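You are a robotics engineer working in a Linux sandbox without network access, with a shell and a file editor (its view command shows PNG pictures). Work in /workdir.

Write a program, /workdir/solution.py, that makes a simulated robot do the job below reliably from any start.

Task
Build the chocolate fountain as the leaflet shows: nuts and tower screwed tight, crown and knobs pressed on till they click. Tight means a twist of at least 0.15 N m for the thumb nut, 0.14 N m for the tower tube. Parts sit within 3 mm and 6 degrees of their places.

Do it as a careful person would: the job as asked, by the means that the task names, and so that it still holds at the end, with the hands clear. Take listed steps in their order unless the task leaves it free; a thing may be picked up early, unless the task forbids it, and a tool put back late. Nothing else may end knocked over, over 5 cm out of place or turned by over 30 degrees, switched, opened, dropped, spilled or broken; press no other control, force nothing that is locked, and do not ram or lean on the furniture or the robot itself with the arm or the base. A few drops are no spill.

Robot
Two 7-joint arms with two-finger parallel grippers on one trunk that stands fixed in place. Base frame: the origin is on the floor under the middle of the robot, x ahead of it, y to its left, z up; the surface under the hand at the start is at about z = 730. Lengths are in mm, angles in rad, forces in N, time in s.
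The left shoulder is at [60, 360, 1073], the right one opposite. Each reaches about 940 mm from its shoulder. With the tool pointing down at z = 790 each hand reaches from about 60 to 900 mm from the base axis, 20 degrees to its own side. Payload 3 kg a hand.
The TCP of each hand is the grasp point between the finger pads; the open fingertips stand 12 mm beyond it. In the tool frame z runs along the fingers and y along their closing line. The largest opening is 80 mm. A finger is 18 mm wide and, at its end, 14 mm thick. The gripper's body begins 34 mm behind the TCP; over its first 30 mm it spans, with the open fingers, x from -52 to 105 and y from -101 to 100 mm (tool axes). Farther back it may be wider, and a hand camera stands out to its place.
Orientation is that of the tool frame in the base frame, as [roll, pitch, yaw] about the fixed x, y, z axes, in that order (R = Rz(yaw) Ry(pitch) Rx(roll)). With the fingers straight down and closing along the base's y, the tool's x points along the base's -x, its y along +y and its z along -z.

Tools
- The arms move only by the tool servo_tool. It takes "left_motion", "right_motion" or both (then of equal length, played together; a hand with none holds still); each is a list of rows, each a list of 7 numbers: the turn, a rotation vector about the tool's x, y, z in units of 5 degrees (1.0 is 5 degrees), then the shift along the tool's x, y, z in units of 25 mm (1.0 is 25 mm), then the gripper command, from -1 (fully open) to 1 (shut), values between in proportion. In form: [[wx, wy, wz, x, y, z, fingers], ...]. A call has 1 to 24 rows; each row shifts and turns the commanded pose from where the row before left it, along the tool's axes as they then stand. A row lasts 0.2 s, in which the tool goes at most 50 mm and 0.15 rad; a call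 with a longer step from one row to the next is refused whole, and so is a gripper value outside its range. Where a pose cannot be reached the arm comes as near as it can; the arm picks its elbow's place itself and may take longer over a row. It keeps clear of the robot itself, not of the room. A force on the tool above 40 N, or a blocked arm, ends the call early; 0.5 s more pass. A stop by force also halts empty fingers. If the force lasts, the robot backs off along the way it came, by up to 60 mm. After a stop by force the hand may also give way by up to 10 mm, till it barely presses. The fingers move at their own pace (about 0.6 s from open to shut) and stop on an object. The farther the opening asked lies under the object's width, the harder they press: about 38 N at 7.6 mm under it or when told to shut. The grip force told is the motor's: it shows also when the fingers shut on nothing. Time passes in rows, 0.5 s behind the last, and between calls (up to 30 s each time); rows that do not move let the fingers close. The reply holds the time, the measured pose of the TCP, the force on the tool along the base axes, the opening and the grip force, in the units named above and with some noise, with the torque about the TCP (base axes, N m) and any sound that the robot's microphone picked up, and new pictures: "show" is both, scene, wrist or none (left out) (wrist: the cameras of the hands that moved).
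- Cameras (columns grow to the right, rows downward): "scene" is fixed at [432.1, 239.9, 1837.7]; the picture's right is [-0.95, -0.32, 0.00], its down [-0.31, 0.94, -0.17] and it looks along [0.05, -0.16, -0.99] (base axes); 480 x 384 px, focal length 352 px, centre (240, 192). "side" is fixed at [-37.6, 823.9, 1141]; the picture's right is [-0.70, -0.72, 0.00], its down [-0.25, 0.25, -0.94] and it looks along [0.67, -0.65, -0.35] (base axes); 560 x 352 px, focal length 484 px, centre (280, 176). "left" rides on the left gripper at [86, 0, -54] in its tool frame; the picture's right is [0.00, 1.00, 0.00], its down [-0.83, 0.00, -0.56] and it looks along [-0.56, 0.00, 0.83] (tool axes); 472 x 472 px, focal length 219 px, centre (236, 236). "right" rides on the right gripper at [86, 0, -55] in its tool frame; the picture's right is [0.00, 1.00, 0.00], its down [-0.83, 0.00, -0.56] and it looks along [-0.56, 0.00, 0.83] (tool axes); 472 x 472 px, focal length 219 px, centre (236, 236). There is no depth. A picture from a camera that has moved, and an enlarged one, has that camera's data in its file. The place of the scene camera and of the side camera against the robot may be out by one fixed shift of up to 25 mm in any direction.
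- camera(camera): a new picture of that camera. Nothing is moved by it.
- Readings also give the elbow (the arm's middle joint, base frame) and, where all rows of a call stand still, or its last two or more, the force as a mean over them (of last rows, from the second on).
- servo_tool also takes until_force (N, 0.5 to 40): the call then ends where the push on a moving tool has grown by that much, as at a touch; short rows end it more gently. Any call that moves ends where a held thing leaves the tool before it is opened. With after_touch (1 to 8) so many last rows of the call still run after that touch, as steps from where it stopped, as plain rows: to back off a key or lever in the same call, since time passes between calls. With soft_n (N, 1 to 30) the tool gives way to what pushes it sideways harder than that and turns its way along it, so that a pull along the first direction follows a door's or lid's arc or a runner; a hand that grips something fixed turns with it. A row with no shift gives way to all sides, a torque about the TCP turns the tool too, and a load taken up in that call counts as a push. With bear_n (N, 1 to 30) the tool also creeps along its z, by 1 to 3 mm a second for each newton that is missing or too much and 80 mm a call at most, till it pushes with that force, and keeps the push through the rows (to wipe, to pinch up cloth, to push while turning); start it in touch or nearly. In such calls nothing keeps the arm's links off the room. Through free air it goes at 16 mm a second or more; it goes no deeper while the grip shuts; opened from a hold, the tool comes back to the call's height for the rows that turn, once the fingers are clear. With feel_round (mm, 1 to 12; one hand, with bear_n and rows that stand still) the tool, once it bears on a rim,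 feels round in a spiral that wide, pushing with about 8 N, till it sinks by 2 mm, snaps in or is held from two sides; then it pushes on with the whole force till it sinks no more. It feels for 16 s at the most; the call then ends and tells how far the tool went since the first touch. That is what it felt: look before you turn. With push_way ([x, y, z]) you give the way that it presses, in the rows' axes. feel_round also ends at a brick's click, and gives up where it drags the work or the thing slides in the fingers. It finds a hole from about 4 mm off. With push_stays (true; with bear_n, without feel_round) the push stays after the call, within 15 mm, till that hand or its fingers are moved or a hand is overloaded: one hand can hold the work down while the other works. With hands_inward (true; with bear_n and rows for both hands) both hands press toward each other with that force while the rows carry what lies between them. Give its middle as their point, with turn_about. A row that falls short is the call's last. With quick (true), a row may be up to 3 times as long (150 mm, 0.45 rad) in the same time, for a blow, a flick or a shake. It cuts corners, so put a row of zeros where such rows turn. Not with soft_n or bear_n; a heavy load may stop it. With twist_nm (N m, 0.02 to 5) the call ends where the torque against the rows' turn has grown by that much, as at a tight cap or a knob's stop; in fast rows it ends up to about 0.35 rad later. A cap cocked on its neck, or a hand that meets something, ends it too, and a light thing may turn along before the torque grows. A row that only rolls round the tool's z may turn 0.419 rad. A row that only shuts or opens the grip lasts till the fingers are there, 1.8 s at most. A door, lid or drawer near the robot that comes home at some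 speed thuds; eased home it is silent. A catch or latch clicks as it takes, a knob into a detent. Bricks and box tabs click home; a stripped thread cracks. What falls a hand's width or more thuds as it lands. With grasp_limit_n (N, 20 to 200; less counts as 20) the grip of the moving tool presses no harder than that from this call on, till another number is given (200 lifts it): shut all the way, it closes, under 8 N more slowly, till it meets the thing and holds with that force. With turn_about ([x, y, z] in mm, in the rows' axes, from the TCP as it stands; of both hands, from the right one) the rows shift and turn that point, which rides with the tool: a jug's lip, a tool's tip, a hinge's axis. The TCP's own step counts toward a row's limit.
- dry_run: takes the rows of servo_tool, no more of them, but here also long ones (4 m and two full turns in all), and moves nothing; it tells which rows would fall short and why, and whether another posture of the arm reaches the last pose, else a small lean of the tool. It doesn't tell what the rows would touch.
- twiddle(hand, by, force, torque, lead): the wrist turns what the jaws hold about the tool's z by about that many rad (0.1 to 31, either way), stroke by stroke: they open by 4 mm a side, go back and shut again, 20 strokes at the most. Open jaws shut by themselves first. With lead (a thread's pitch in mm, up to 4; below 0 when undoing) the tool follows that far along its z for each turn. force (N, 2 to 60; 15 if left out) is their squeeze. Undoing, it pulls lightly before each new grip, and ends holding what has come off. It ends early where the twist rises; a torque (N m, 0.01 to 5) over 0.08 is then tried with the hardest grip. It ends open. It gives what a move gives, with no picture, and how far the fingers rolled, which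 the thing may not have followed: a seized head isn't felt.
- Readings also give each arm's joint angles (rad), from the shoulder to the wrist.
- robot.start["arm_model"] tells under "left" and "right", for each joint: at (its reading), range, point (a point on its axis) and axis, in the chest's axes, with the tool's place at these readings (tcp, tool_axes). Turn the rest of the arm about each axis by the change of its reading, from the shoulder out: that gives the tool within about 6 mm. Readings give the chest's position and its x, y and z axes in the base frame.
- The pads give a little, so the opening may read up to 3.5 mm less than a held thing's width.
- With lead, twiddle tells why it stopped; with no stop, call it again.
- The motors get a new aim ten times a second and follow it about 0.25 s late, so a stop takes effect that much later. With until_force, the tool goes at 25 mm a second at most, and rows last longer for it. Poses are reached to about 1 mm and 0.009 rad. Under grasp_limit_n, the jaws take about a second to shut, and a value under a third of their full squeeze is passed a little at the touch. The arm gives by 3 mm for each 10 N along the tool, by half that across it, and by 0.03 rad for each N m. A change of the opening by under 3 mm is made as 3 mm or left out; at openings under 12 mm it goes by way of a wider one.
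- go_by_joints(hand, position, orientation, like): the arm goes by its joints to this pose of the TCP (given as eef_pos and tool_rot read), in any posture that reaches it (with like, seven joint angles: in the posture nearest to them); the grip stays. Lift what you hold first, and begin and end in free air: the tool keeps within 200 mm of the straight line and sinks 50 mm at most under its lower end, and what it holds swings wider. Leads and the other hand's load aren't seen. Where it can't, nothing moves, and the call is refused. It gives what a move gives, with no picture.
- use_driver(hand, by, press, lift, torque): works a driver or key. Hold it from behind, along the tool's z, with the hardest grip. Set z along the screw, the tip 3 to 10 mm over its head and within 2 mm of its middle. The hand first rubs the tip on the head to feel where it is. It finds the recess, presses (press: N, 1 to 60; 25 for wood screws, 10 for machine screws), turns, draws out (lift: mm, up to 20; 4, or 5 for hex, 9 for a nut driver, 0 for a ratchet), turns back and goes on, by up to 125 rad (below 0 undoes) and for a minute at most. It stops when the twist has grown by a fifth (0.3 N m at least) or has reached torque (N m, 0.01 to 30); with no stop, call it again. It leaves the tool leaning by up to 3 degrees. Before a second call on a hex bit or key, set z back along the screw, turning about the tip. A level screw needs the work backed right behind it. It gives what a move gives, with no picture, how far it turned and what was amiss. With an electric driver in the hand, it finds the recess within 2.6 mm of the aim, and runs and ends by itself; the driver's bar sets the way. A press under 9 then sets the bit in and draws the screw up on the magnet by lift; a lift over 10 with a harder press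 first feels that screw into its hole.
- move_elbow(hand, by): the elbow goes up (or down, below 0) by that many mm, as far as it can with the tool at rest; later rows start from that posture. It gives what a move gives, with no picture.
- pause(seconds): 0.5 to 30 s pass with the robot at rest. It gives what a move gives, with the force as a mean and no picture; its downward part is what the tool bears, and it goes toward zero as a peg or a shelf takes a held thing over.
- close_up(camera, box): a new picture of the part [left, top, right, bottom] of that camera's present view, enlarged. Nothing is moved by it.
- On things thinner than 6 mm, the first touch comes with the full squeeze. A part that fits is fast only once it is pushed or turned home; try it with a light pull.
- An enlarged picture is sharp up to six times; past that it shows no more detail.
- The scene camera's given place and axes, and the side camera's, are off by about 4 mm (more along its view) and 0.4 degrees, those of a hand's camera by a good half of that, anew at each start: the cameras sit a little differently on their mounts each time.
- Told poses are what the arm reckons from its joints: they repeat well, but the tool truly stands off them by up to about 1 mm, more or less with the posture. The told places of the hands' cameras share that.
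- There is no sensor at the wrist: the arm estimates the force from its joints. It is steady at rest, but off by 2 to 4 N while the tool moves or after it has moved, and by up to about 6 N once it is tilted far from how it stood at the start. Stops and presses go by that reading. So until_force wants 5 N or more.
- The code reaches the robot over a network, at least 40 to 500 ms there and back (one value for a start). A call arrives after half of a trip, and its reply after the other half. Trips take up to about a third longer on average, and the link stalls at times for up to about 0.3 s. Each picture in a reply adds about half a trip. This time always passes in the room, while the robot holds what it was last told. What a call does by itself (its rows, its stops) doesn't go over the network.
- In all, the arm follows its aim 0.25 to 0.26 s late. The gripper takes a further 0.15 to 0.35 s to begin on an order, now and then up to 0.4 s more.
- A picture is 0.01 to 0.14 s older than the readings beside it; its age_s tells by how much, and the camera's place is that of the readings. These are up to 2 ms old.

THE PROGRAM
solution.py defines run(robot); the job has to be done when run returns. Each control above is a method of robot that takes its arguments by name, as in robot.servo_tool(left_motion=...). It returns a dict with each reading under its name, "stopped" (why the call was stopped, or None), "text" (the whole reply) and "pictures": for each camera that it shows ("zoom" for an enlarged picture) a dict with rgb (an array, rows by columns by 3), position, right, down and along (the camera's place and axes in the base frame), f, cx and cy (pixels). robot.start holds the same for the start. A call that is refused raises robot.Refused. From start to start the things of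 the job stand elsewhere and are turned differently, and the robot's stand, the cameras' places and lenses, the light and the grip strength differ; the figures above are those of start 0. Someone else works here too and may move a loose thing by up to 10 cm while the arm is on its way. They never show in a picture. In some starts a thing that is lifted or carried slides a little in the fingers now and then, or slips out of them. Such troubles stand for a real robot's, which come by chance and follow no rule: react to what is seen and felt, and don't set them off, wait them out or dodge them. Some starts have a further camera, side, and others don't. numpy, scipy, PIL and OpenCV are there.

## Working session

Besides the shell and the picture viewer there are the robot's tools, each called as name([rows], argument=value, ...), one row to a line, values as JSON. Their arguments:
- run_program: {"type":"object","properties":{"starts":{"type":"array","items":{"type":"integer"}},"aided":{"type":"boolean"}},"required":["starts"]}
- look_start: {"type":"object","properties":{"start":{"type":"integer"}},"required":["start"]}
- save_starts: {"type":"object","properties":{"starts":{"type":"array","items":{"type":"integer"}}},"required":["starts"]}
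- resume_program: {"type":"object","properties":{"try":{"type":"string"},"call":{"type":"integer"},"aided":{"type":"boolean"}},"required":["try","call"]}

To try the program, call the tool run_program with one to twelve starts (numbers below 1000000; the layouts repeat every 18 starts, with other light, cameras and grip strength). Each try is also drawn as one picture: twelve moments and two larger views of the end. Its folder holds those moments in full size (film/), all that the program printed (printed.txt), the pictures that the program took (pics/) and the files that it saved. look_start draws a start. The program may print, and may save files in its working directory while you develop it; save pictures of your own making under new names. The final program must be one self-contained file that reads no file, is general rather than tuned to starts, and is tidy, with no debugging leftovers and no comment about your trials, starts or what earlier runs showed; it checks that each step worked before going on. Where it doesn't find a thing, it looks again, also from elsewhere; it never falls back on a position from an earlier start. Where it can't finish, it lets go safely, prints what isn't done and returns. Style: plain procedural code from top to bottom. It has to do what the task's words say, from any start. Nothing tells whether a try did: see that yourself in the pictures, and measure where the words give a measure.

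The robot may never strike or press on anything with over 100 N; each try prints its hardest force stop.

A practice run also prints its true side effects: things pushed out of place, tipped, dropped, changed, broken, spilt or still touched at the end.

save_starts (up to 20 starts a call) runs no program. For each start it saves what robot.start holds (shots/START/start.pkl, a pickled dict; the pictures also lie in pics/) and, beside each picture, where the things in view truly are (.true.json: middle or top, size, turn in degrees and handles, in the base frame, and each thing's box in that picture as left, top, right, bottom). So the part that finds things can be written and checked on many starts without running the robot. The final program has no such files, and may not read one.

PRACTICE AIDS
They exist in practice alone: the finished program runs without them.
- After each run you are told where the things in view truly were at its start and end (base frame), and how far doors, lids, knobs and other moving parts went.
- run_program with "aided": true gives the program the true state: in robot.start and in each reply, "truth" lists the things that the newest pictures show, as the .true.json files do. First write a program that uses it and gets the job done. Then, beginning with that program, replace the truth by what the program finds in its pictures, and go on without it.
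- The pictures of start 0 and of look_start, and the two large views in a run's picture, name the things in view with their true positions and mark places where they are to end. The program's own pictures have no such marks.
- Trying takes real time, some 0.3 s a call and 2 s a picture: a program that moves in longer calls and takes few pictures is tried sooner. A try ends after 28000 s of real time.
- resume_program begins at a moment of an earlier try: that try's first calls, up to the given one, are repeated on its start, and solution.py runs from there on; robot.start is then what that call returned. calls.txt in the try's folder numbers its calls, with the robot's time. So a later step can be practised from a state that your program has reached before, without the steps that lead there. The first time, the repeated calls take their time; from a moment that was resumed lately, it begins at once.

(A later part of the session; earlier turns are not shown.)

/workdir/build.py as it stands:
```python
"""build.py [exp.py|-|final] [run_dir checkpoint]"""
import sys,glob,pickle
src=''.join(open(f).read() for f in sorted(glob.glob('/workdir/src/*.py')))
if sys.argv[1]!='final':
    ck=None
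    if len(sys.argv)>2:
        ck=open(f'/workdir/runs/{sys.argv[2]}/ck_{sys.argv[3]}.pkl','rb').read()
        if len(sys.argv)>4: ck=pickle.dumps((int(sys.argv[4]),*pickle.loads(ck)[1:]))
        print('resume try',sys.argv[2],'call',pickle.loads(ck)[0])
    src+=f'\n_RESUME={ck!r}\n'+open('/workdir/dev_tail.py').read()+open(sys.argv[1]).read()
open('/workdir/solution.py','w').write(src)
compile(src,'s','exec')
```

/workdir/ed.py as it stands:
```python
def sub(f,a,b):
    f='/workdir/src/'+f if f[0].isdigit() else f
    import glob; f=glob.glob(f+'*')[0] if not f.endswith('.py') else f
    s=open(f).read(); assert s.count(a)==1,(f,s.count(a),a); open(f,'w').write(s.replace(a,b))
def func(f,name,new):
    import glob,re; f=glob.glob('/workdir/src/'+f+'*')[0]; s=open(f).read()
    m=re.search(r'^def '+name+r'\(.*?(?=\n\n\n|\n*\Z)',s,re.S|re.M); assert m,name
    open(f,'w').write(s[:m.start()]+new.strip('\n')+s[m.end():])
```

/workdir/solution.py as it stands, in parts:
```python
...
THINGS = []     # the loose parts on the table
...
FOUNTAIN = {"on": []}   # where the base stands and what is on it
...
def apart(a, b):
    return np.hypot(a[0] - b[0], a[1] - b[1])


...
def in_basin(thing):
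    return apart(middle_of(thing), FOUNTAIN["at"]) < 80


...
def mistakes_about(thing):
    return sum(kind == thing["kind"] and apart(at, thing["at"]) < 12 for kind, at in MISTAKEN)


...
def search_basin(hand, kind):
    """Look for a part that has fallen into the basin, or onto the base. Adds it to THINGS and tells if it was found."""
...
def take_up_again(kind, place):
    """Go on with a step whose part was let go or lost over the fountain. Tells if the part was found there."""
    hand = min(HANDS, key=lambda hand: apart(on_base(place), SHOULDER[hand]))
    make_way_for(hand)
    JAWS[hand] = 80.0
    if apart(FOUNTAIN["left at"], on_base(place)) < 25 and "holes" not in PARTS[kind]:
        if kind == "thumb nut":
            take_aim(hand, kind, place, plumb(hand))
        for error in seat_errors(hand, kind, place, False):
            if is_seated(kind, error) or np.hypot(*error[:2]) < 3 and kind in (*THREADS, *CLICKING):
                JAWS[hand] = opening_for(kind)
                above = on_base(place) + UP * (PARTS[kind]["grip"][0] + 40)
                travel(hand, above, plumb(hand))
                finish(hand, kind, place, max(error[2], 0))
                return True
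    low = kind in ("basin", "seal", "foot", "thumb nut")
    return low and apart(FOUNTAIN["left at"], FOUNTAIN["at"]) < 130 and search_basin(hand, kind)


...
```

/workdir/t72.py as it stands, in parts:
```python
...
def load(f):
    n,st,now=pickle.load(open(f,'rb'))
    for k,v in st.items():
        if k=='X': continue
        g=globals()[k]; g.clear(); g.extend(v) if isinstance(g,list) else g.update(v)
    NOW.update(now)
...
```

```bash
cd /workdir; grep -v '^#[0-9]* dry' runs/060_start0/log.txt | sed -e 's/ M\[[^]]*\]//' -e 's/ j\[[^]]*\]//' | tail -n 42 | cut -c1-150; grep -o 'MISSING.*' runs/060_start0/log.txt; python3 build.py final; cmp solution.py final_060.py; awk 'length>120' solution.py; python3 -m pyflakes solution.py 2>&1 | head; grep -n "IN_BORE\|log(\|dev" solution.py; cp -r src src_060
```

```text
=== checkpoint flipped call 58
#59 servo right=14 t147 [ 379.4 -518.8 1060.8] F[ 1.1 -0.8 -0.2] o0.0 g12.0 
#60 servo show=wrist left=10 right=10 t150 [ 425.4  360.3 1199.1] F[ 0.4  0.5 -0.8] o65.3 g0.0 
#61 servo show=wrist left=3 right=3 t152 [ 515.4  359.8 1198.5] F[-0.3 -0.3 -0.5] o65.3 g0.0 
#62 servo show=wrist left=4 right=4 t155 [ 426.5  450.1 1198.7] F[-0.7  1.2 -0.5] o65.3 g0.0 
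#63 servo show=none left=3 right=3 t157 [ 455.8  359.8 1164.3] F[-1.7  0.1  0.7] o65.3 g0.0 
#72 servo left=7 t193 [ 380.5  520.4 1060. ] F[-1.   0.1 -0.2] o65.3 g0.0 
#73 servo right=12 t196 [ 380.  -520.  1060.3] F[ 1.1 -1.5  0.1] o0.0 g11.9 
SURVEY [('auger', [699.0, -90.0, 742.0], 0.51), ('basin', [546.0, 358.0, 730.0], 0.92), ('red knob', [490.0, 56.0, 730.0], 0.86), ('thumb nut', [491.0
#75 servo right=15 t200 [ 628.9 -112.8  852. ] F[ 1.5 -0.1  0.8] o79.9 g0.1 
    find large tier [ 578.12 -158.85  729.99] moved [-1.75  2.69 -0.01] share 0.23
    find large tier [ 579.65 -159.98  757.  ] moved [-0.22  1.56 -0.  ] share 0.89
    find large tier [ 579.65 -159.97  757.  ] moved [ 0.    0.01 -0.  ] share 0.89
    find large tier [ 578.09 -158.85  729.97] moved [-0.03  0.   -0.01] share 0.23
    find large tier [ 579.73 -159.95  757.  ] moved [ 0.08  0.02 -0.  ] share 0.92
   pick large tier right [ 579.73 -159.95  749.  ] [ 579.73 -159.95  757.  ] [ 0. -0. -1.]
#79 servo right=6 t204 [ 580.  -160.6  781.6] F[1.4 0.1 1.1] o0.0 g29.7 
#80 servo right=6 until_force=9 t206 [ 579.5 -160.3  749.5] F[ 1.1 -1.8  1.4] o0.0 g30.0 
#81 servo right=1 t212 [ 579.5 -160.5  749.2] F[ 0.8 -2.   1.1] o7.9 g0.1 
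#82 servo right=3 t213 [ 579.6 -159.9  788.8] F[ 1.9 -0.4 -0.6] o7.9 g0.0 
=== checkpoint taken call 82
#83 servo right=16 t217 [480.2 -19.4 909.6] F[-0.1  1.1 -0.3] o7.9 g0.1 
    loc [480.28 -27.37 910.36] moved [ 0.08 -0.17  0.21] tilt [-89.8    0.34] dyaw -0.2 share 0.67
    loc [480.   -27.98 909.93] moved [-0.2  -0.78 -0.22] tilt [-89.96  -0.13] dyaw 0.1 share 0.9
#85 servo left=15 t222 [478.1  28.5 910.6] F[-1.   2.4  4.5] o68.3 g0.1 
    loc [481.83 -27.08 910.04] moved [1.84 0.9  0.1 ] tilt [-90.5   -0.18] dyaw 0.0 share 0.78
#87 servo left=3 t224 [481.7  31.9 909.3] F[-1.9  2.7  3.5] o68.3 g0.1 
#88 servo left=5 until_force=9 t226 [481.4   2.4 909.5] F[-1.7  2.7  3.5] o68.3 g0.1 
#89 servo left=1 t228 [481.6   2.5 910.2] F[-2.4  2.9  4.6] o42.2 g38.3 
#90 servo right=1 t229 [480.1 -19.2 909.4] F[-0.9 -0.2 -2.1] o0.0 g10.2 
#91 servo right=3 t231 [480.3 -89.1 910. ] F[ 1.1  0.2 -0.9] o0.0 g9.9 
#92 servo right=19 t236 [ 382.2 -520.4 1059.9] F[ 1.9 -1.1  1.1] o0.0 g9.0 
    loc [481.88 -27.03 909.71] moved [ 0.14  0.15 -0.26] tilt [-90.62  -0.1 ] dyaw -0.1 share 0.58
    loc [481.35 -26.58 909.35] moved [-0.39  0.59 -0.62] tilt [-90.29   0.03] dyaw -0.1 share 0.76
HELD {'kind': 'large tier', 'at': array([ 0.05,  0.62, 28.98]), 'axes': array([[ 0.71,  0.71,  0.  ],
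       [ 0.71, -0.71, -0.  ],
       [ 0.  ,  0.  , -1.  ]])}
#95 servo left=15 t241 [419.9 119.4 769.5] F[-1.2 -1.5  0.3] o42.2 g38.0 
#96 servo left=7 until_force=7.0 t243 [420.3 119.8 759.8] F[-0.4  1.5  0.9] o42.2 g37.6 stopped in row 7 (left hand): the force on the tool changed by
#97 servo left=1 t244 [420.2 119.8 759.8] F[-0.7  1.3  0.3] o53.5 g0.1 
#98 servo left=3 t246 [420.2 119.5 804.6] F[-0.5 -0.2  0.1] o53.5 g0.1 
END 245.6
MISSING []
python3.13: No module named pyflakes
307:    light = cv2.GaussianBlur(np.log(rgb + 25), (0, 0), 0.7)
839:        light = np.log(camera["rgb"] + 20)
864:    red, green, blue = np.moveaxis(np.log(rgb + 8), -1, 0)
```

run_program(starts=[510,511,512,513,514,515,516,517,518,519])

```text
start 510: the program ran to its end; ended at 1362 s after 430 calls; force stops 0; side effects: none; picture: runs/061_start510/film.png
truly, at the start (base frame, mm): fountain base middle [587.0, -34.0, 767.0], turned -94.0 degrees; fountain basin middle [476.0, 163.0, 746.0], turned -91.0 degrees; shaft seal middle [442.0, 29.0, 734.0], turned -180.0 degrees; tower foot middle [668.0, 177.0, 741.0], turned -169.0 degrees; auger middle [686.0, -266.0, 814.0], turned -103.0 degrees; large tier middle [617.0, 332.0, 743.0], turned -88.0 degrees; spacer sleeve middle [432.0, 334.0, 737.0], turned -176.0 degrees; medium tier middle [773.0, -396.0, 742.0], turned -109.0 degrees; spacer sleeve middle [517.0, 311.0, 737.0], turned 92.0 degrees; small tier middle [442.0, -307.0, 741.0], turned -102.0 degrees; thumb nut middle [365.0, -340.0, 745.0], turned 20.0 degrees; thumb nut middle [370.0, 38.0, 745.0], turned -73.0 degrees; thumb nut middle [421.0, -47.0, 745.0], turned 127.0 degrees; tower tube middle [542.0, -290.0, 750.0], turned -79.0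 degrees; crown middle [396.0, -127.0, 745.0], turned -46.0 degrees; heat knob middle [522.0, -202.0, 739.0], turned 171.0 degrees
truly, at the end (base frame, mm): fountain base middle [586.0, -34.0, 767.0], turned -95.0 degrees; fountain basin middle [616.0, -38.0, 796.0], turned -94.0 degrees; shaft seal middle [616.0, -37.0, 787.0], turned 176.0 degrees; tower foot middle [610.0, -46.0, 794.0], turned 146.0 degrees; auger middle [618.0, -36.0, 863.0], turned -83.0 degrees; large tier middle [617.0, -36.0, 835.0], turned -107.0 degrees; spacer sleeve middle [617.0, -36.0, 883.0], turned 165.0 degrees; medium tier middle [617.0, -36.0, 864.0], turned -97.0 degrees; spacer sleeve middle [617.0, -36.0, 855.0], turned 88.0 degrees; small tier middle [616.0, -37.0, 893.0], turned -91.0 degrees; thumb nut middle [591.0, -73.0, 802.0], turned 26.0 degrees; thumb nut middle [660.0, -40.0, 802.0], turned -65.0 degrees; thumb nut middle [598.0, 3.0, 802.0], turned 53.0 degrees; tower tube middle [617.0, -37.0, 854.0], turned -87.0 degrees; crown middle [617.0, -37.0, 922.0], turned -34.0 degrees; heat knob middle [505.0, 5.0, 763.0], turned 119.0 degrees
The fountain is built.

start 511: the program ran to its end; ended at 1433 s after 419 calls; force stops 0; side effects: none; picture: runs/061_start511/film.png
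truly, at the start (base frame, mm): fountain base middle [589.0, -8.0, 767.0], turned 86.0 degrees; fountain basin middle [446.0, 209.0, 746.0], turned -90.0 degrees; shaft seal middle [328.0, 144.0, 734.0], turned 175.0 degrees; tower foot middle [674.0, 161.0, 741.0], turned -110.0 degrees; auger middle [595.0, -258.0, 814.0], turned -65.0 degrees; large tier middle [640.0, 352.0, 743.0], turned 66.0 degrees; spacer sleeve middle [375.0, 363.0, 737.0], turned 107.0 degrees; medium tier middle [498.0, -383.0, 742.0], turned -105.0 degrees; spacer sleeve middle [443.0, 381.0, 737.0], turned 92.0 degrees; small tier middle [353.0, -215.0, 741.0], turned -35.0 degrees; thumb nut middle [403.0, -132.0, 745.0], turned -99.0 degrees; thumb nut middle [408.0, 72.0, 745.0], turned 96.0 degrees; thumb nut middle [429.0, 11.0, 745.0], turned -24.0 degrees; tower tube middle [675.0, -353.0, 750.0], turned -79.0 degrees; crown middle [453.0, -270.0, 745.0], turned -178.0 degrees; heat knob middle [334.0, -319.0, 739.0], turned -88.0 degrees
truly, at the end (base frame, mm): fountain base middle [587.0, -8.0, 767.0], turned 86.0 degrees; fountain basin middle [556.0, -4.0, 796.0], turned -154.0 degrees; shaft seal middle [556.0, -5.0, 787.0], turned -173.0 degrees; tower foot middle [561.0, -15.0, 794.0], turned -154.0 degrees; auger middle [554.0, -5.0, 863.0], turned -44.0 degrees; large tier middle [556.0, -5.0, 835.0], turned 47.0 degrees; spacer sleeve middle [556.0, -5.0, 855.0], turned 103.0 degrees; medium tier middle [556.0, -5.0, 864.0], turned -79.0 degrees; spacer sleeve middle [556.0, -5.0, 883.0], turned 74.0 degrees; small tier middle [556.0, -5.0, 893.0], turned -23.0 degrees; thumb nut middle [580.0, 31.0, 802.0], turned -118.0 degrees; thumb nut middle [575.0,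 -45.0, 802.0], turned 158.0 degrees; thumb nut middle [512.0, -3.0, 802.0], turned -92.0 degrees; tower tube middle [556.0, -5.0, 854.0], turned -60.0 degrees; crown middle [556.0, -5.0, 922.0], turned -167.0 degrees; heat knob middle [667.0, -45.0, 763.0], turned -122.0 degrees
The fountain is built.

start 512: the program ran to its end; ended at 886 s after 208 calls; force stops 0; side effects: none; picture: runs/061_start512/film.png
truly, at the start (base frame, mm): fountain base middle [579.0, 56.0, 767.0], turned -92.0 degrees; fountain basin middle [508.0, 251.0, 746.0], turned -91.0 degrees; shaft seal middle [637.0, 216.0, 734.0], turned 12.0 degrees; tower foot middle [726.0, 258.0, 741.0], turned -17.0 degrees; auger middle [701.0, -157.0, 814.0], turned -88.0 degrees; large tier middle [731.0, 399.0, 743.0], turned -97.0 degrees; spacer sleeve middle [369.0, 182.0, 737.0], turned -12.0 degrees; medium tier middle [626.0, -290.0, 742.0], turned -88.0 degrees; spacer sleeve middle [467.0, 427.0, 737.0], turned -178.0 degrees; small tier middle [435.0, -294.0, 741.0], turned 115.0 degrees; thumb nut middle [351.0, -98.0, 745.0], turned 17.0 degrees; thumb nut middle [383.0, -35.0, 745.0], turned 126.0 degrees; thumb nut middle [492.0, -72.0, 745.0], turned -111.0 degrees; tower tube middle [635.0, -173.0, 750.0], turned 169.0 degrees; crown middle [560.0, -160.0, 745.0], turned 92.0 degrees; heat knob middle [450.0, -176.0, 739.0], turned 94.0 degrees
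truly, at the end (base frame, mm): fountain base middle [579.0, 56.0, 767.0], turned -92.0 degrees; fountain basin middle [610.0, 54.0, 796.0], turned -91.0 degrees; shaft seal middle [610.0, 56.0, 787.0], turned 26.0 degrees; tower foot middle [710.0, 216.0, 741.0], turned -179.0 degrees; auger middle [629.0, -84.0, 814.0], turned -136.0 degrees; large tier middle [731.0, 399.0, 743.0], turned -97.0 degrees; spacer sleeve middle [369.0, 182.0, 737.0], turned -12.0 degrees; medium tier middle [626.0, -290.0, 742.0], turned -88.0 degrees; spacer sleeve middle [467.0, 427.0, 737.0], turned -178.0 degrees; small tier middle [435.0, -294.0, 741.0], turned 115.0 degrees; thumb nut middle [351.0, -98.0, 745.0], turned 17.0 degrees; thumb nut middle [383.0, -35.0, 745.0], turned 126.0 degrees; thumb nut middle [492.0, -72.0, 745.0], turned -111.0 degrees; tower tube middle [580.0, -163.0, 750.0], turned 14.0 degrees; crown middle [539.0, -156.0, 745.0], turned 102.0 degrees; heat knob middle [450.0, -176.0, 739.0], turned 94.0 degrees
the right camera could not be measured
the foot has slipped out of the fingers
the foot is not where it was seen
the foot is not where it was seen
the foot is not where it was seen
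the foot is not where it was seen
the foot is not where it was seen
the foot is not where it was seen
the foot is not where it was seen
the foot is not where it was seen
the foot is not where it was seen
the foot is not where it was seen
the foot is not where it was seen
the foot is not where it was seen
the foot is not where it was seen
Not fitted: foot, thumb nut, thumb nut, thumb nut, tube, auger, large tier, sleeve, medium tier, sleeve, small tier, crown, red knob, white knob

start 513: the program ran to its end; ended at 1627 s after 458 calls; force stops 0; side effects: none; picture: runs/061_start513/film.png
truly, at the start (base frame, mm): fountain base middle [685.0, -1.0, 767.0], turned -90.0 degrees; fountain basin middle [542.0, 235.0, 746.0], turned -4.0 degrees; shaft seal middle [679.0, 262.0, 734.0], turned -3.0 degrees; tower foot middle [811.0, 230.0, 741.0], turned -114.0 degrees; auger middle [776.0, -241.0, 814.0], turned -90.0 degrees; large tier middle [751.0, 374.0, 743.0], turned -95.0 degrees; spacer sleeve middle [535.0, 390.0, 737.0], turned 140.0 degrees; medium tier middle [587.0, -251.0, 742.0], turned -178.0 degrees; spacer sleeve middle [618.0, 371.0, 737.0], turned -159.0 degrees; small tier middle [604.0, -384.0, 741.0], turned -173.0 degrees; thumb nut middle [840.0, 118.0, 745.0], turned 56.0 degrees; thumb nut middle [584.0, -161.0, 745.0], turned -19.0 degrees; thumb nut middle [499.0, 105.0, 745.0], turned -162.0 degrees; tower tube middle [728.0, 166.0, 750.0], turned 40.0 degrees; crown middle [725.0, -357.0, 745.0], turned -39.0 degrees; heat knob middle [505.0, -13.0, 739.0], turned -110.0 degrees
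truly, at the end (base frame, mm): fountain base middle [684.0, 2.0, 767.0], turned -94.0 degrees; fountain basin middle [715.0, 1.0, 796.0], turned -94.0 degrees; shaft seal middle [715.0, 0.0, 787.0], turned -6.0 degrees; tower foot middle [726.0, 0.0, 794.0], turned -94.0 degrees; auger middle [716.0, 0.0, 863.0], turned -76.0 degrees; large tier middle [715.0, 1.0, 835.0], turned -111.0 degrees; spacer sleeve middle [715.0, 1.0, 855.0], turned 138.0 degrees; medium tier middle [715.0, 0.0, 864.0], turned -164.0 degrees; spacer sleeve middle [715.0, 0.0, 883.0], turned -176.0 degrees; small tier middle [715.0, 0.0, 893.0], turned -158.0 degrees; thumb nut middle [690.0, -37.0, 802.0], turned 38.0 degrees; thumb nut middle [695.0, 39.0, 802.0], turned 26.0 degrees; thumb nut middle [759.0, -3.0, 802.0], turned 163.0 degrees; tower tube middle [715.0, 0.0, 854.0], turned 12.0 degrees; crown middle [715.0, 0.0, 922.0], turned -40.0 degrees; heat knob middle [603.0, 39.0, 763.0], turned -156.0 degrees
the auger was not found
the auger was not found
The fountain is built.

start 514: the program ran to its end; ended at 1670 s after 502 calls; force stops 0; side effects: none; picture: runs/061_start514/film.png
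truly, at the start (base frame, mm): fountain base middle [501.0, -13.0, 767.0], turned -91.0 degrees; fountain basin middle [401.0, 225.0, 746.0], turned 0.0 degrees; shaft seal middle [670.0, -111.0, 734.0], turned 33.0 degrees; tower foot middle [588.0, 169.0, 741.0], turned -17.0 degrees; auger middle [685.0, -270.0, 814.0], turned -79.0 degrees; large tier middle [566.0, 365.0, 743.0], turned -91.0 degrees; spacer sleeve middle [422.0, 414.0, 737.0], turned -12.0 degrees; medium tier middle [525.0, -359.0, 742.0], turned 10.0 degrees; spacer sleeve middle [678.0, 323.0, 737.0], turned -9.0 degrees; small tier middle [392.0, -282.0, 741.0], turned -28.0 degrees; thumb nut middle [414.0, -136.0, 745.0], turned -79.0 degrees; thumb nut middle [361.0, -171.0, 745.0], turned 151.0 degrees; thumb nut middle [328.0, 1.0, 745.0], turned 13.0 degrees; tower tube middle [710.0, 17.0, 750.0], turned 113.0 degrees; crown middle [535.0, -249.0, 745.0], turned -133.0 degrees; heat knob middle [378.0, 105.0, 739.0], turned 10.0 degrees
truly, at the end (base frame, mm): fountain base middle [500.0, -12.0, 767.0], turned -93.0 degrees; fountain basin middle [531.0, -15.0, 796.0], turned -93.0 degrees; shaft seal middle [531.0, -14.0, 787.0], turned 15.0 degrees; tower foot middle [543.0, -16.0, 794.0], turned -93.0 degrees; auger middle [531.0, -15.0, 863.0], turned -53.0 degrees; large tier middle [532.0, -15.0, 835.0], turned -110.0 degrees; spacer sleeve middle [532.0, -14.0, 855.0], turned -14.0 degrees; medium tier middle [532.0, -15.0, 864.0], turned 44.0 degrees; spacer sleeve middle [531.0, -15.0, 883.0], turned -41.0 degrees; small tier middle [531.0, -15.0, 893.0], turned 1.0 degrees; thumb nut middle [512.0, 25.0, 802.0], turned -29.0 degrees; thumb nut middle [507.0,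 -51.0, 802.0], turned 116.0 degrees; thumb nut middle [575.0, -17.0, 802.0], turned -88.0 degrees; tower tube middle [532.0, -15.0, 854.0], turned -107.0 degrees; crown middle [532.0, -15.0, 922.0], turned -134.0 degrees; heat knob middle [419.0, 25.0, 763.0], turned 34.0 degrees
the foot has slipped out of the fingers
the foot is not properly between the fingers
the large tier has slipped out of the fingers
The fountain is built.

start 515: the program ran to its end; ended at 1454 s after 429 calls; force stops 0; side effects: none; picture: runs/061_start515/film.png
truly, at the start (base frame, mm): fountain base middle [609.0, 118.0, 767.0], turned -90.0 degrees; fountain basin middle [546.0, 359.0, 746.0], turned -90.0 degrees; shaft seal middle [421.0, 359.0, 734.0], turned 38.0 degrees; tower foot middle [731.0, 282.0, 741.0], turned -105.0 degrees; auger middle [767.0, -52.0, 814.0], turned -91.0 degrees; large tier middle [685.0, 526.0, 743.0], turned -88.0 degrees; spacer sleeve middle [449.0, 535.0, 737.0], turned -60.0 degrees; medium tier middle [691.0, -200.0, 742.0], turned -34.0 degrees; spacer sleeve middle [552.0, 499.0, 737.0], turned 71.0 degrees; small tier middle [524.0, -235.0, 741.0], turned -84.0 degrees; thumb nut middle [493.0, 232.0, 745.0], turned -49.0 degrees; thumb nut middle [452.0, 56.0, 745.0], turned 36.0 degrees; thumb nut middle [426.0, -145.0, 745.0], turned -41.0 degrees; tower tube middle [844.0, 109.0, 750.0], turned -15.0 degrees; crown middle [548.0, -104.0, 745.0], turned 179.0 degrees; heat knob middle [616.0, -102.0, 739.0], turned 21.0 degrees
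truly, at the end (base frame, mm): fountain base middle [607.0, 117.0, 767.0], turned -92.0 degrees; fountain basin middle [638.0, 117.0, 796.0], turned -93.0 degrees; shaft seal middle [637.0, 116.0, 787.0], turned 28.0 degrees; tower foot middle [649.0, 116.0, 794.0], turned -92.0 degrees; auger middle [639.0, 117.0, 863.0], turned -88.0 degrees; large tier middle [639.0, 116.0, 835.0], turned -103.0 degrees; spacer sleeve middle [639.0, 117.0, 883.0], turned -76.0 degrees; medium tier middle [638.0, 116.0, 864.0], turned -19.0 degrees; spacer sleeve middle [639.0, 116.0, 855.0], turned 71.0 degrees; small tier middle [638.0, 116.0, 893.0], turned -54.0 degrees; thumb nut middle [614.0, 79.0, 802.0], turned 141.0 degrees; thumb nut middle [682.0, 114.0, 802.0], turned 111.0 degrees; thumb nut middle [617.0, 155.0, 802.0], turned -16.0 degrees; tower tube middle [638.0, 116.0, 854.0], turned 80.0 degrees; crown middle [638.0, 116.0, 922.0], turned 178.0 degrees; heat knob middle [525.0, 152.0, 763.0], turned -25.0 degrees
The fountain is built.

start 516: the program ran to its end; ended at 1477 s after 433 calls; force stops 0; side effects: none; picture: runs/061_start516/film.png
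truly, at the start (base frame, mm): fountain base middle [512.0, 25.0, 767.0], turned -84.0 degrees; fountain basin middle [414.0, 268.0, 746.0], turned -177.0 degrees; shaft seal middle [673.0, 126.0, 734.0], turned -42.0 degrees; tower foot middle [584.0, 242.0, 741.0], turned -126.0 degrees; auger middle [629.0, -204.0, 814.0], turned -84.0 degrees; large tier middle [586.0, 419.0, 743.0], turned -90.0 degrees; spacer sleeve middle [374.0, 419.0, 737.0], turned -143.0 degrees; medium tier middle [538.0, -337.0, 742.0], turned -1.0 degrees; spacer sleeve middle [474.0, 431.0, 737.0], turned 30.0 degrees; small tier middle [341.0, -327.0, 741.0], turned -9.0 degrees; thumb nut middle [421.0, -254.0, 745.0], turned 132.0 degrees; thumb nut middle [333.0, -25.0, 745.0], turned -91.0 degrees; thumb nut middle [730.0, -219.0, 745.0], turned -36.0 degrees; tower tube middle [681.0, -94.0, 750.0], turned -10.0 degrees; crown middle [406.0, -131.0, 745.0], turned -70.0 degrees; heat knob middle [352.0, 22.0, 739.0], turned -82.0 degrees
truly, at the end (base frame, mm): fountain base middle [510.0, 27.0, 767.0], turned -86.0 degrees; fountain basin middle [541.0, 30.0, 796.0], turned 154.0 degrees; shaft seal middle [541.0, 30.0, 787.0], turned -38.0 degrees; tower foot middle [552.0, 31.0, 794.0], turned -85.0 degrees; auger middle [540.0, 30.0, 863.0], turned -89.0 degrees; large tier middle [541.0, 29.0, 835.0], turned -113.0 degrees; spacer sleeve middle [541.0, 30.0, 855.0], turned -151.0 degrees; medium tier middle [542.0, 30.0, 864.0], turned 21.0 degrees; spacer sleeve middle [542.0, 29.0, 883.0], turned 7.0 degrees; small tier middle [542.0, 30.0, 893.0], turned 13.0 degrees; thumb nut middle [516.0, 65.0, 802.0], turned 156.0 degrees; thumb nut middle [585.0, 33.0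, 802.0], turned -63.0 degrees; thumb nut middle [522.0, -11.0, 802.0], turned -56.0 degrees; tower tube middle [541.0, 30.0, 854.0], turned 65.0 degrees; crown middle [541.0, 30.0, 922.0], turned -63.0 degrees; heat knob middle [425.0, 52.0, 763.0], turned -133.0 degrees
The fountain is built.

start 517: the program ran to its end; ended at 1527 s after 453 calls; force stops 0; side effects: none; picture: runs/061_start517/film.png
truly, at the start (base frame, mm): fountain base middle [628.0, 94.0, 767.0], turned -89.0 degrees; fountain basin middle [481.0, 290.0, 746.0], turned -86.0 degrees; shaft seal middle [727.0, 363.0, 734.0], turned -36.0 degrees; tower foot middle [724.0, 276.0, 741.0], turned -91.0 degrees; auger middle [661.0, -129.0, 814.0], turned -100.0 degrees; large tier middle [633.0, 475.0, 743.0], turned -88.0 degrees; spacer sleeve middle [397.0, 441.0, 737.0], turned 117.0 degrees; medium tier middle [676.0, -278.0, 742.0], turned 26.0 degrees; spacer sleeve middle [503.0, 464.0, 737.0], turned 143.0 degrees; small tier middle [526.0, -258.0, 741.0], turned 13.0 degrees; thumb nut middle [515.0, -151.0, 745.0], turned 123.0 degrees; thumb nut middle [751.0, -142.0, 745.0], turned 122.0 degrees; thumb nut middle [407.0, -275.0, 745.0], turned -34.0 degrees; tower tube middle [604.0, -134.0, 750.0], turned -162.0 degrees; crown middle [435.0, -100.0, 745.0], turned 95.0 degrees; heat knob middle [499.0, -73.0, 739.0], turned -60.0 degrees
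truly, at the end (base frame, mm): fountain base middle [627.0, 93.0, 767.0], turned -90.0 degrees; fountain basin middle [658.0, 94.0, 796.0], turned -90.0 degrees; shaft seal middle [658.0, 94.0, 787.0], turned -30.0 degrees; tower foot middle [670.0, 94.0, 794.0], turned -90.0 degrees; auger middle [657.0, 94.0, 863.0], turned -90.0 degrees; large tier middle [658.0, 93.0, 835.0], turned -103.0 degrees; spacer sleeve middle [658.0, 93.0, 855.0], turned 107.0 degrees; medium tier middle [659.0, 94.0, 864.0], turned 58.0 degrees; spacer sleeve middle [659.0, 93.0, 883.0], turned 129.0 degrees; small tier middle [659.0, 93.0, 893.0], turned 45.0 degrees; thumb nut middle [702.0, 93.0, 802.0], turned 139.0 degrees; thumb nut middle [636.0, 55.0, 802.0], turned 87.0 degrees; thumb nut middle [636.0, 131.0, 802.0], turned 38.0 degrees; tower tube middle [658.0, 94.0, 854.0], turned 76.0 degrees; crown middle [658.0, 94.0, 922.0], turned 97.0 degrees; heat knob middle [544.0, 124.0, 763.0], turned -103.0 degrees
the right camera could not be measured
The fountain is built.

start 518: the program ran to its end; ended at 1547 s after 457 calls; force stops 0; side effects: none; picture: runs/061_start518/film.png
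truly, at the start (base frame, mm): fountain base middle [606.0, 12.0, 767.0], turned -86.0 degrees; fountain basin middle [546.0, 209.0, 746.0], turned -90.0 degrees; shaft seal middle [814.0, -19.0, 734.0], turned 38.0 degrees; tower foot middle [718.0, 218.0, 741.0], turned 36.0 degrees; auger middle [691.0, -242.0, 814.0], turned -99.0 degrees; large tier middle [722.0, 380.0, 743.0], turned -93.0 degrees; spacer sleeve middle [422.0, 166.0, 737.0], turned 91.0 degrees; medium tier middle [753.0, -343.0, 742.0], turned -91.0 degrees; spacer sleeve middle [504.0, 372.0, 737.0], turned -35.0 degrees; small tier middle [622.0, -365.0, 741.0], turned -33.0 degrees; thumb nut middle [456.0, 89.0, 745.0], turned 74.0 degrees; thumb nut middle [615.0, -264.0, 745.0], turned 71.0 degrees; thumb nut middle [796.0, -187.0, 745.0], turned -69.0 degrees; tower tube middle [420.0, -181.0, 750.0], turned -141.0 degrees; crown middle [415.0, -74.0, 745.0], turned 42.0 degrees; heat knob middle [472.0, -277.0, 739.0], turned -121.0 degrees
truly, at the end (base frame, mm): fountain base middle [604.0, 11.0, 767.0], turned -85.0 degrees; fountain basin middle [635.0, 12.0, 796.0], turned -85.0 degrees; shaft seal middle [635.0, 13.0, 787.0], turned -3.0 degrees; tower foot middle [629.0, 22.0, 794.0], turned 35.0 degrees; auger middle [634.0, 13.0, 863.0], turned -79.0 degrees; large tier middle [636.0, 13.0, 835.0], turned -118.0 degrees; spacer sleeve middle [635.0, 13.0, 855.0], turned 80.0 degrees; medium tier middle [635.0, 13.0, 864.0], turned -71.0 degrees; spacer sleeve middle [635.0, 12.0, 883.0], turned -60.0 degrees; small tier middle [635.0, 13.0, 893.0], turned -13.0 degrees; thumb nut middle [679.0, 17.0, 802.0], turned 93.0 degrees; thumb nut middle [610.0, 50.0, 802.0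], turned 125.0 degrees; thumb nut middle [616.0, -26.0, 802.0], turned -115.0 degrees; tower tube middle [635.0, 13.0, 854.0], turned 117.0 degrees; crown middle [635.0, 13.0, 922.0], turned 46.0 degrees; heat knob middle [519.0, 36.0, 763.0], turned -161.0 degrees
the right hand did not get where it was sent
The fountain is built.

start 519: the program ran to its end; ended at 1366 s after 429 calls; force stops 0; side effects: none; picture: runs/061_start519/film.png
truly, at the start (base frame, mm): fountain base middle [566.0, -35.0, 767.0], turned -88.0 degrees; fountain basin middle [510.0, 160.0, 746.0], turned -92.0 degrees; shaft seal middle [378.0, 215.0, 734.0], turned -140.0 degrees; tower foot middle [695.0, 147.0, 741.0], turned -6.0 degrees; auger middle [615.0, -266.0, 814.0], turned -74.0 degrees; large tier middle [827.0, 309.0, 743.0], turned -119.0 degrees; spacer sleeve middle [657.0, 332.0, 737.0], turned -159.0 degrees; medium tier middle [596.0, -421.0, 742.0], turned -90.0 degrees; spacer sleeve middle [480.0, 347.0, 737.0], turned -33.0 degrees; small tier middle [465.0, -393.0, 741.0], turned 18.0 degrees; thumb nut middle [487.0, -180.0, 745.0], turned 102.0 degrees; thumb nut middle [399.0, -76.0, 745.0], turned -120.0 degrees; thumb nut middle [692.0, -375.0, 745.0], turned -73.0 degrees; tower tube middle [545.0, -234.0, 750.0], turned 175.0 degrees; crown middle [724.0, -288.0, 745.0], turned -176.0 degrees; heat knob middle [381.0, -223.0, 739.0], turned 19.0 degrees
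truly, at the end (base frame, mm): fountain base middle [565.0, -34.0, 767.0], turned -89.0 degrees; fountain basin middle [596.0, -34.0, 796.0], turned -88.0 degrees; shaft seal middle [596.0, -33.0, 787.0], turned -149.0 degrees; tower foot middle [608.0, -33.0, 794.0], turned -89.0 degrees; auger middle [596.0, -34.0, 863.0], turned -50.0 degrees; large tier middle [598.0, -33.0, 835.0], turned -147.0 degrees; spacer sleeve middle [597.0, -34.0, 883.0], turned 173.0 degrees; medium tier middle [597.0, -33.0, 864.0], turned -73.0 degrees; spacer sleeve middle [597.0, -33.0, 855.0], turned -46.0 degrees; small tier middle [597.0, -34.0, 893.0], turned 34.0 degrees; thumb nut middle [573.0, 4.0, 802.0], turned 160.0 degrees; thumb nut middle [640.0, -32.0, 802.0], turned 163.0 degrees; thumb nut middle [575.0, -72.0, 802.0], turned -52.0 degrees; tower tube middle [597.0, -34.0, 854.0], turned -89.0 degrees; crown middle [597.0, -34.0, 922.0], turned -175.0 degrees; heat knob middle [481.0, -4.0, 763.0], turned -25.0 degrees
The fountain is built.
```

```bash
cd /workdir; D=runs/061_start512; grep -n "" $D/calls.txt | sed -n 84,135p | cut -c1-170; ls $D/pics | grep png | tr '\n' ' '; python3 - <<'E'
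import cv2,numpy as np,glob
ims=[]
for s in (510,511,513,514,515,516,517,518,519,512):
    im=cv2.imread(f'/workdir/runs/061_start{s}/film.png'); 
    if s==510: print(im.shape, sorted(glob.glob(f'/workdir/runs/061_start{s}/film/*'))[-4:])
E
```

```text
84:84 207.3 s servo_tool
85:85 208.6 s servo_tool
86:86 212.8 s servo_tool
87:87 214.5 s servo_tool
88:88 215.7 s servo_tool
89:89 216.0 s close_up
90:90 217.0 s dry_run
91:91 221.0 s servo_tool
92:92 221.3 s close_up
93:93 221.9 s close_up
94:94 222.5 s dry_run
95:95 225.3 s servo_tool
96:96 227.0 s servo_tool
97:97 228.6 s servo_tool
98:98 229.9 s servo_tool
99:99 231.2 s servo_tool
100:100 234.1 s servo_tool
101:101 234.3 s close_up
102:102 235.1 s close_up
103:103 237.3 s servo_tool
104:104 237.6 s close_up
105:105 239.5 s servo_tool
106:106 240.9 s servo_tool
107:107 244.4 s servo_tool
108:108 245.8 s servo_tool
109:109 246.9 s servo_tool
110:110 247.2 s close_up
111:111 248.1 s dry_run
112:112 250.5 s servo_tool
113:113 250.7 s close_up
114:114 251.8 s close_up
115:115 253.3 s dry_run
116:116 255.1 s servo_tool
117:117 256.9 s servo_tool
118:118 258.7 s servo_tool
119:119 260.0 s servo_tool
120:120 262.5 s servo_tool
121:121 266.8 s servo_tool
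122:122 271.2 s servo_tool
123:123 271.4 s close_up
124:124 301.8 s dry_run
125:125 304.2 s servo_tool
126:126 304.4 s close_up
127:127 309.2 s servo_tool
128:128 313.3 s servo_tool
129:129 313.6 s close_up
130:130 347.6 s servo_tool
131:131 347.9 s dry_run
132:132 351.9 s servo_tool
133:133 352.2 s close_up
134:134 356.9 s servo_tool
135:135 361.1 s servo_tool
000_left.png 000_right.png 000_scene.png 000_side.png 001_left.png 001_right.png 002_left.png 002_right.png 003_left.png 003_right.png 006_zoom.png 007_zoom.png 008_zoom.png 009_zoom.png 010_zoom.png 011_zoom.png 012_zoom.png 013_zoom.png 020_zoom.png 022_zoom.png 025_zoom.png 027_zoom.png 031_zoom.png 034_zoom.png 036_zoom.png 039_zoom.png 042_left.png 042_right.png 043_left.png 043_right.png 044_left.png 044_right.png 047_zoom.png 048_zoom.png 049_zoom.png 050_zoom.png 051_zoom.png 052_zoom.png 053_zoom.png 054_zoom.png 060_zoom.png 063_zoom.png 065_zoom.png 068_zoom.png 073_zoom.png 074_zoom.png 090_zoom.png 091_zoom.png 099_zoom.png 100_zoom.png 102_zoom.png 109_zoom.png 112_zoom.png 113_zoom.png 122_zoom.png 123_zoom.png 126_zoom.png 132_zoom.png 136_zoom.png 137_zoom.png 147_zoom.png 151_zoom.png 154_zoom.png 159_zoom.png 162_zoom.png 166_zoom.png 169_zoom.png 174_zoom.png 177_zoom.png 181_zoom.png 184_zoom.png 187_zoom.png 191_zoom.png 194_zoom.png 199_zoom.png 202_zoom.png 206_zoom.png 209_zoom.png 213_zoom.png 216_zoom.png 220_zoom.png 223_zoom.png 228_zoom.png 231_zoom.png 236_zoom.png 241_zoom.png 245_zoom.png (1000, 1280, 3) ['/workdir/runs/061_start510/film/08_646s.png', '/workdir/runs/061_start510/film/09_866s.png', '/workdir/runs/061_start510/film/10_1164s.png', '/workdir/runs/061_start510/film/11_1362s.png']
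```

View /workdir/runs/061_start512/film.png

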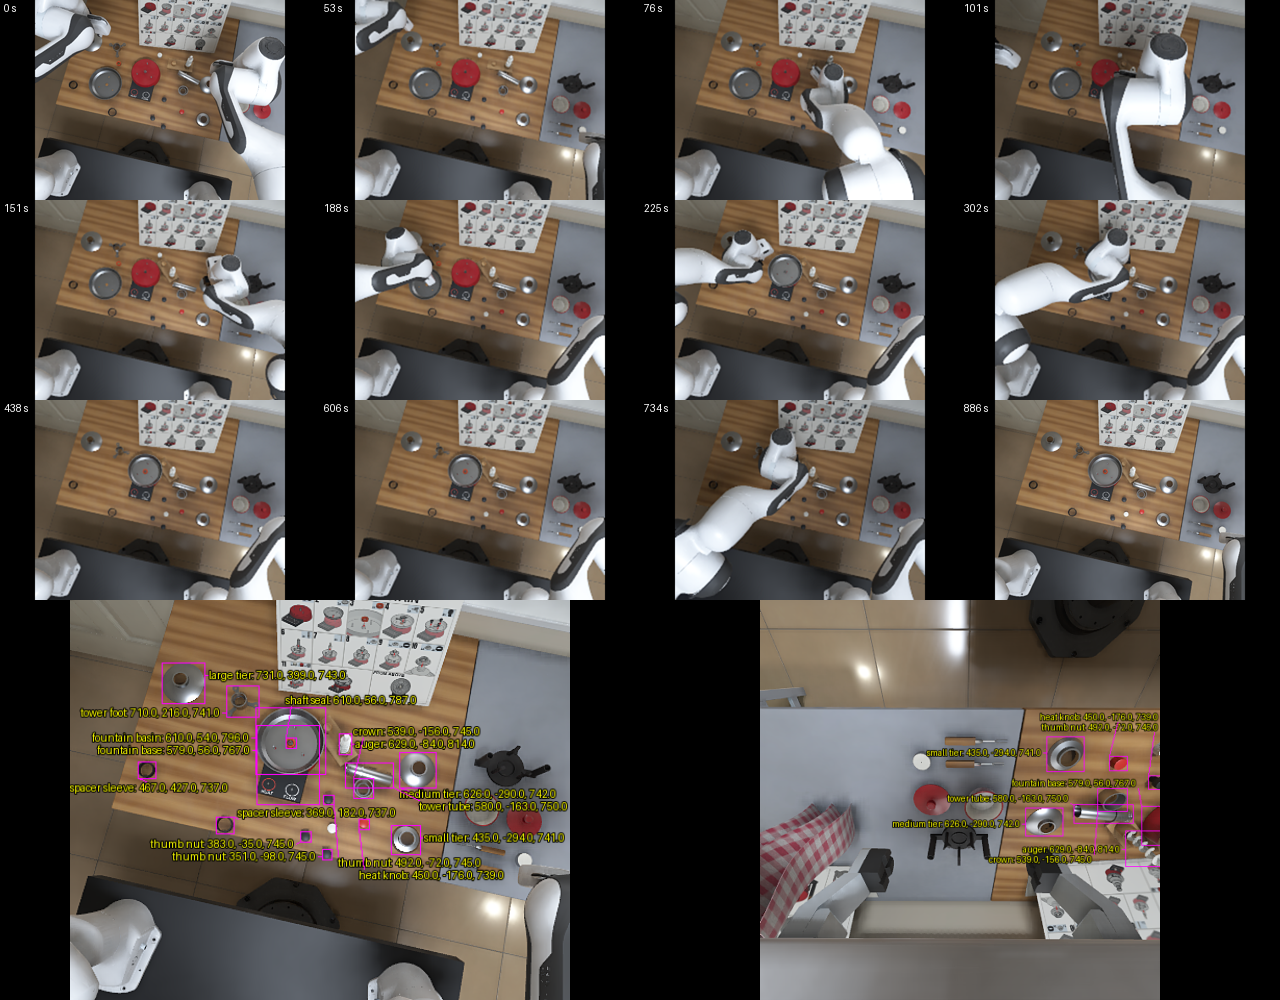

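```bash
cd /workdir; D=runs/061_start512; python3 - <<'E'
import cv2,numpy as np,glob,json
D='/workdir/runs/061_start512/'
def tile(f,t,sz=(320,320),crop=None):
    im=cv2.imread(f)
    if crop: h,w=im.shape[:2]; im=im[int(crop[1]*h):int(crop[3]*h),int(crop[0]*w):int(crop[2]*w)]
    im=cv2.resize(im,sz,interpolation=cv2.INTER_CUBIC); cv2.putText(im,t,(4,18),0,0.6,(0,255,255),2); return im
r1=[tile(f,f.split('/')[-1],crop=(0.4,0.12,0.8,0.62)) for f in sorted(glob.glob(D+'film/*'))[1:6]]
r2=[tile(D+f'pics/{n}_zoom.png',n) for n in ('020','027','031','036','039')]
r3=[tile(D+f'pics/{n}_zoom.png',n) for n in ('113','122','123','126','132')]
cv2.imwrite('v.png',np.vstack([np.hstack(r) for r in (r1,r2,r3)]))
for n in ('020','022','025','027','031','034','036','039','122','126','132'):
    j=json.load(open(D+f'pics/{n}_zoom.json')); print(n,np.round(j['position']),np.round(j['along'],2))
E
sed -n 14,60p $D/calls.txt | tr '\n' ';'; ls $D
```

```text
020 [651. 427. 981.] [ 0.54 -0.18 -0.82]
022 [748. 482. 866.] [-0.12 -0.55 -0.83]
025 [701. 361. 865.] [ 0.53 -0.19 -0.83]
027 [693. 322. 865.] [ 0.25  0.51 -0.82]
031 [ 500. -220.  984.] [ 0.4   0.39 -0.83]
034 [ 493. -106.  869.] [ 0.44 -0.36 -0.82]
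036 [ 581. -201.  869.] [ 0.4   0.4  -0.83]
039 [ 612. -227.  869.] [-0.34  0.45 -0.83]
122 [631.  70. 903.] [-0.3  -0.48 -0.82]
126 [655. 130. 878.] [-0.29 -0.49 -0.82]
132 [654. 130. 884.] [-0.29 -0.49 -0.82]
14 49.3 s servo_tool;15 52.6 s servo_tool;16 52.9 s close_up;17 56.5 s servo_tool;18 56.8 s close_up;19 60.5 s servo_tool;20 60.8 s close_up;21 64.5 s servo_tool;22 64.8 s close_up;23 68.5 s servo_tool;24 72.0 s servo_tool;25 72.2 s close_up;26 75.9 s servo_tool;27 76.1 s close_up;28 79.9 s servo_tool;29 80.2 s close_up;30 84.0 s servo_tool;31 84.2 s close_up;32 89.2 s servo_tool;33 91.9 s servo_tool;34 93.5 s servo_tool;35 95.3 s servo_tool;36 97.8 s servo_tool;37 98.1 s close_up;38 98.4 s close_up;39 98.8 s close_up;40 99.2 s close_up;41 99.5 s close_up;42 99.9 s close_up;43 100.3 s close_up;44 100.6 s close_up;45 132.8 s servo_tool;46 136.1 s servo_tool;47 139.1 s servo_tool;48 139.3 s close_up;49 143.1 s servo_tool;50 143.4 s close_up;51 147.2 s servo_tool;52 147.4 s close_up;53 151.2 s servo_tool;54 151.4 s close_up;55 158.9 s servo_tool;56 159.2 s dry_run;57 164.3 s servo_tool;58 164.5 s close_up;59 165.1 s close_up;60 166.4 s dry_run;calls.txt
film
film.png
pics
printed.txt
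solution.py
```

View /workdir/v.png

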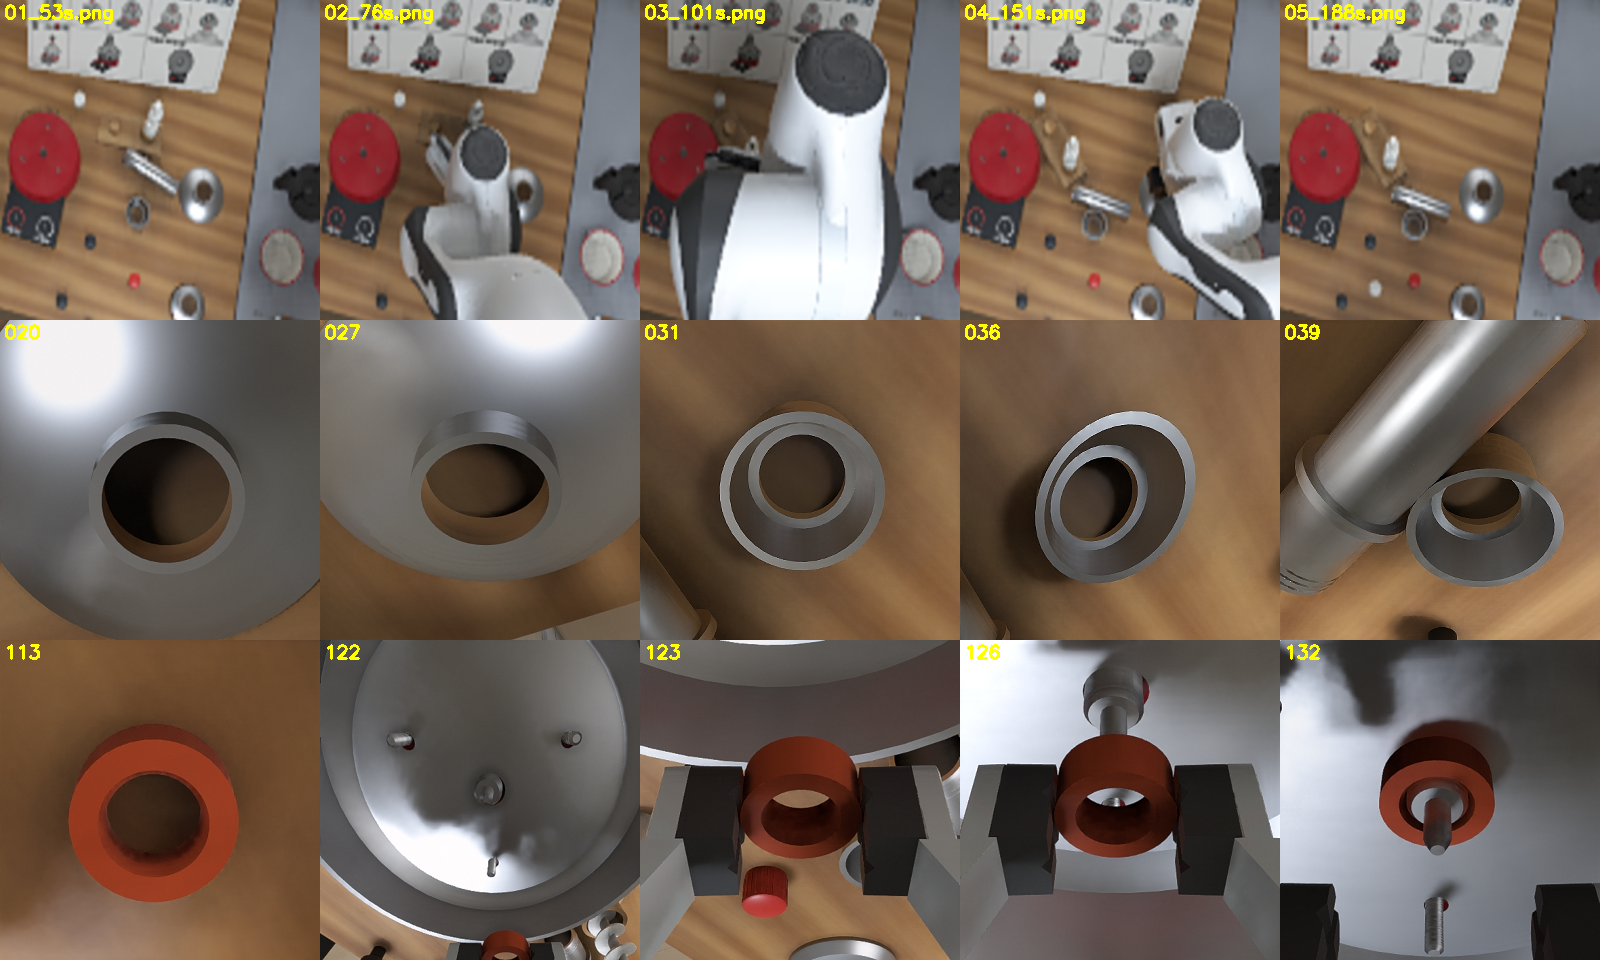

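```bash
cd /workdir; cp solution.py final_061.py; python3 - <<'E'
from ed import *
sub('60','''    low = kind in ("basin", "seal", "foot", "thumb nut")
    return low and apart(FOUNTAIN["left at"], FOUNTAIN["at"]) < 130 and search_basin(hand, kind)''','''    low = kind in ("basin", "seal", "foot", "thumb nut")
    misled = any(thing["kind"] == kind and in_basin(thing) and mistakes_about(thing) for thing in THINGS)
    return low and not misled and apart(FOUNTAIN["left at"], FOUNTAIN["at"]) < 130 and search_basin(hand, kind)''')
import cv2,numpy as np
D='/workdir/runs/061_start512/'
def tile(f,t):
    im=cv2.resize(cv2.imread(f),(320,320)); cv2.putText(im,t,(4,18),0,0.6,(0,255,255),2); return im
cv2.imwrite('v.png',np.hstack([tile(D+f'pics/{n}_zoom.png',n) for n in ('137','147','151','154','159')]))
E
python3 build.py final; cp solution.py final_062.py; diff final_061.py final_062.py; awk 'length>120' solution.py
python3 - <<'E'
import json,numpy as np
from scipy.spatial.transform import Rotation
print({k:v for k,v in json.load(open('/workdir/runs/061_start512/pics/000_left.json')).items() if k!='rgb'})
E
```

```text
1822c1822,1823
<     return low and apart(FOUNTAIN["left at"], FOUNTAIN["at"]) < 130 and search_basin(hand, kind)
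---
>     misled = any(thing["kind"] == kind and in_basin(thing) and mistakes_about(thing) for thing in THINGS)
>     return low and not misled and apart(FOUNTAIN["left at"], FOUNTAIN["at"]) < 130 and search_basin(hand, kind)
{'position': [557.8, 272.6, 1114.4], 'right': [-0.0022, 1.0, 0.0002], 'down': [0.8261, 0.0016, 0.5635], 'along': [0.5635, 0.0014, -0.8261], 'f': 219.4, 'cx': 236.0, 'cy': 236.0, 'age_s': 0.023}
```

save_starts(starts=[512])

```text
shots/512: start.pkl, pics/000_scene.true.json, pics/000_right.true.json, pics/000_left.true.json, pics/000_side.true.json
```

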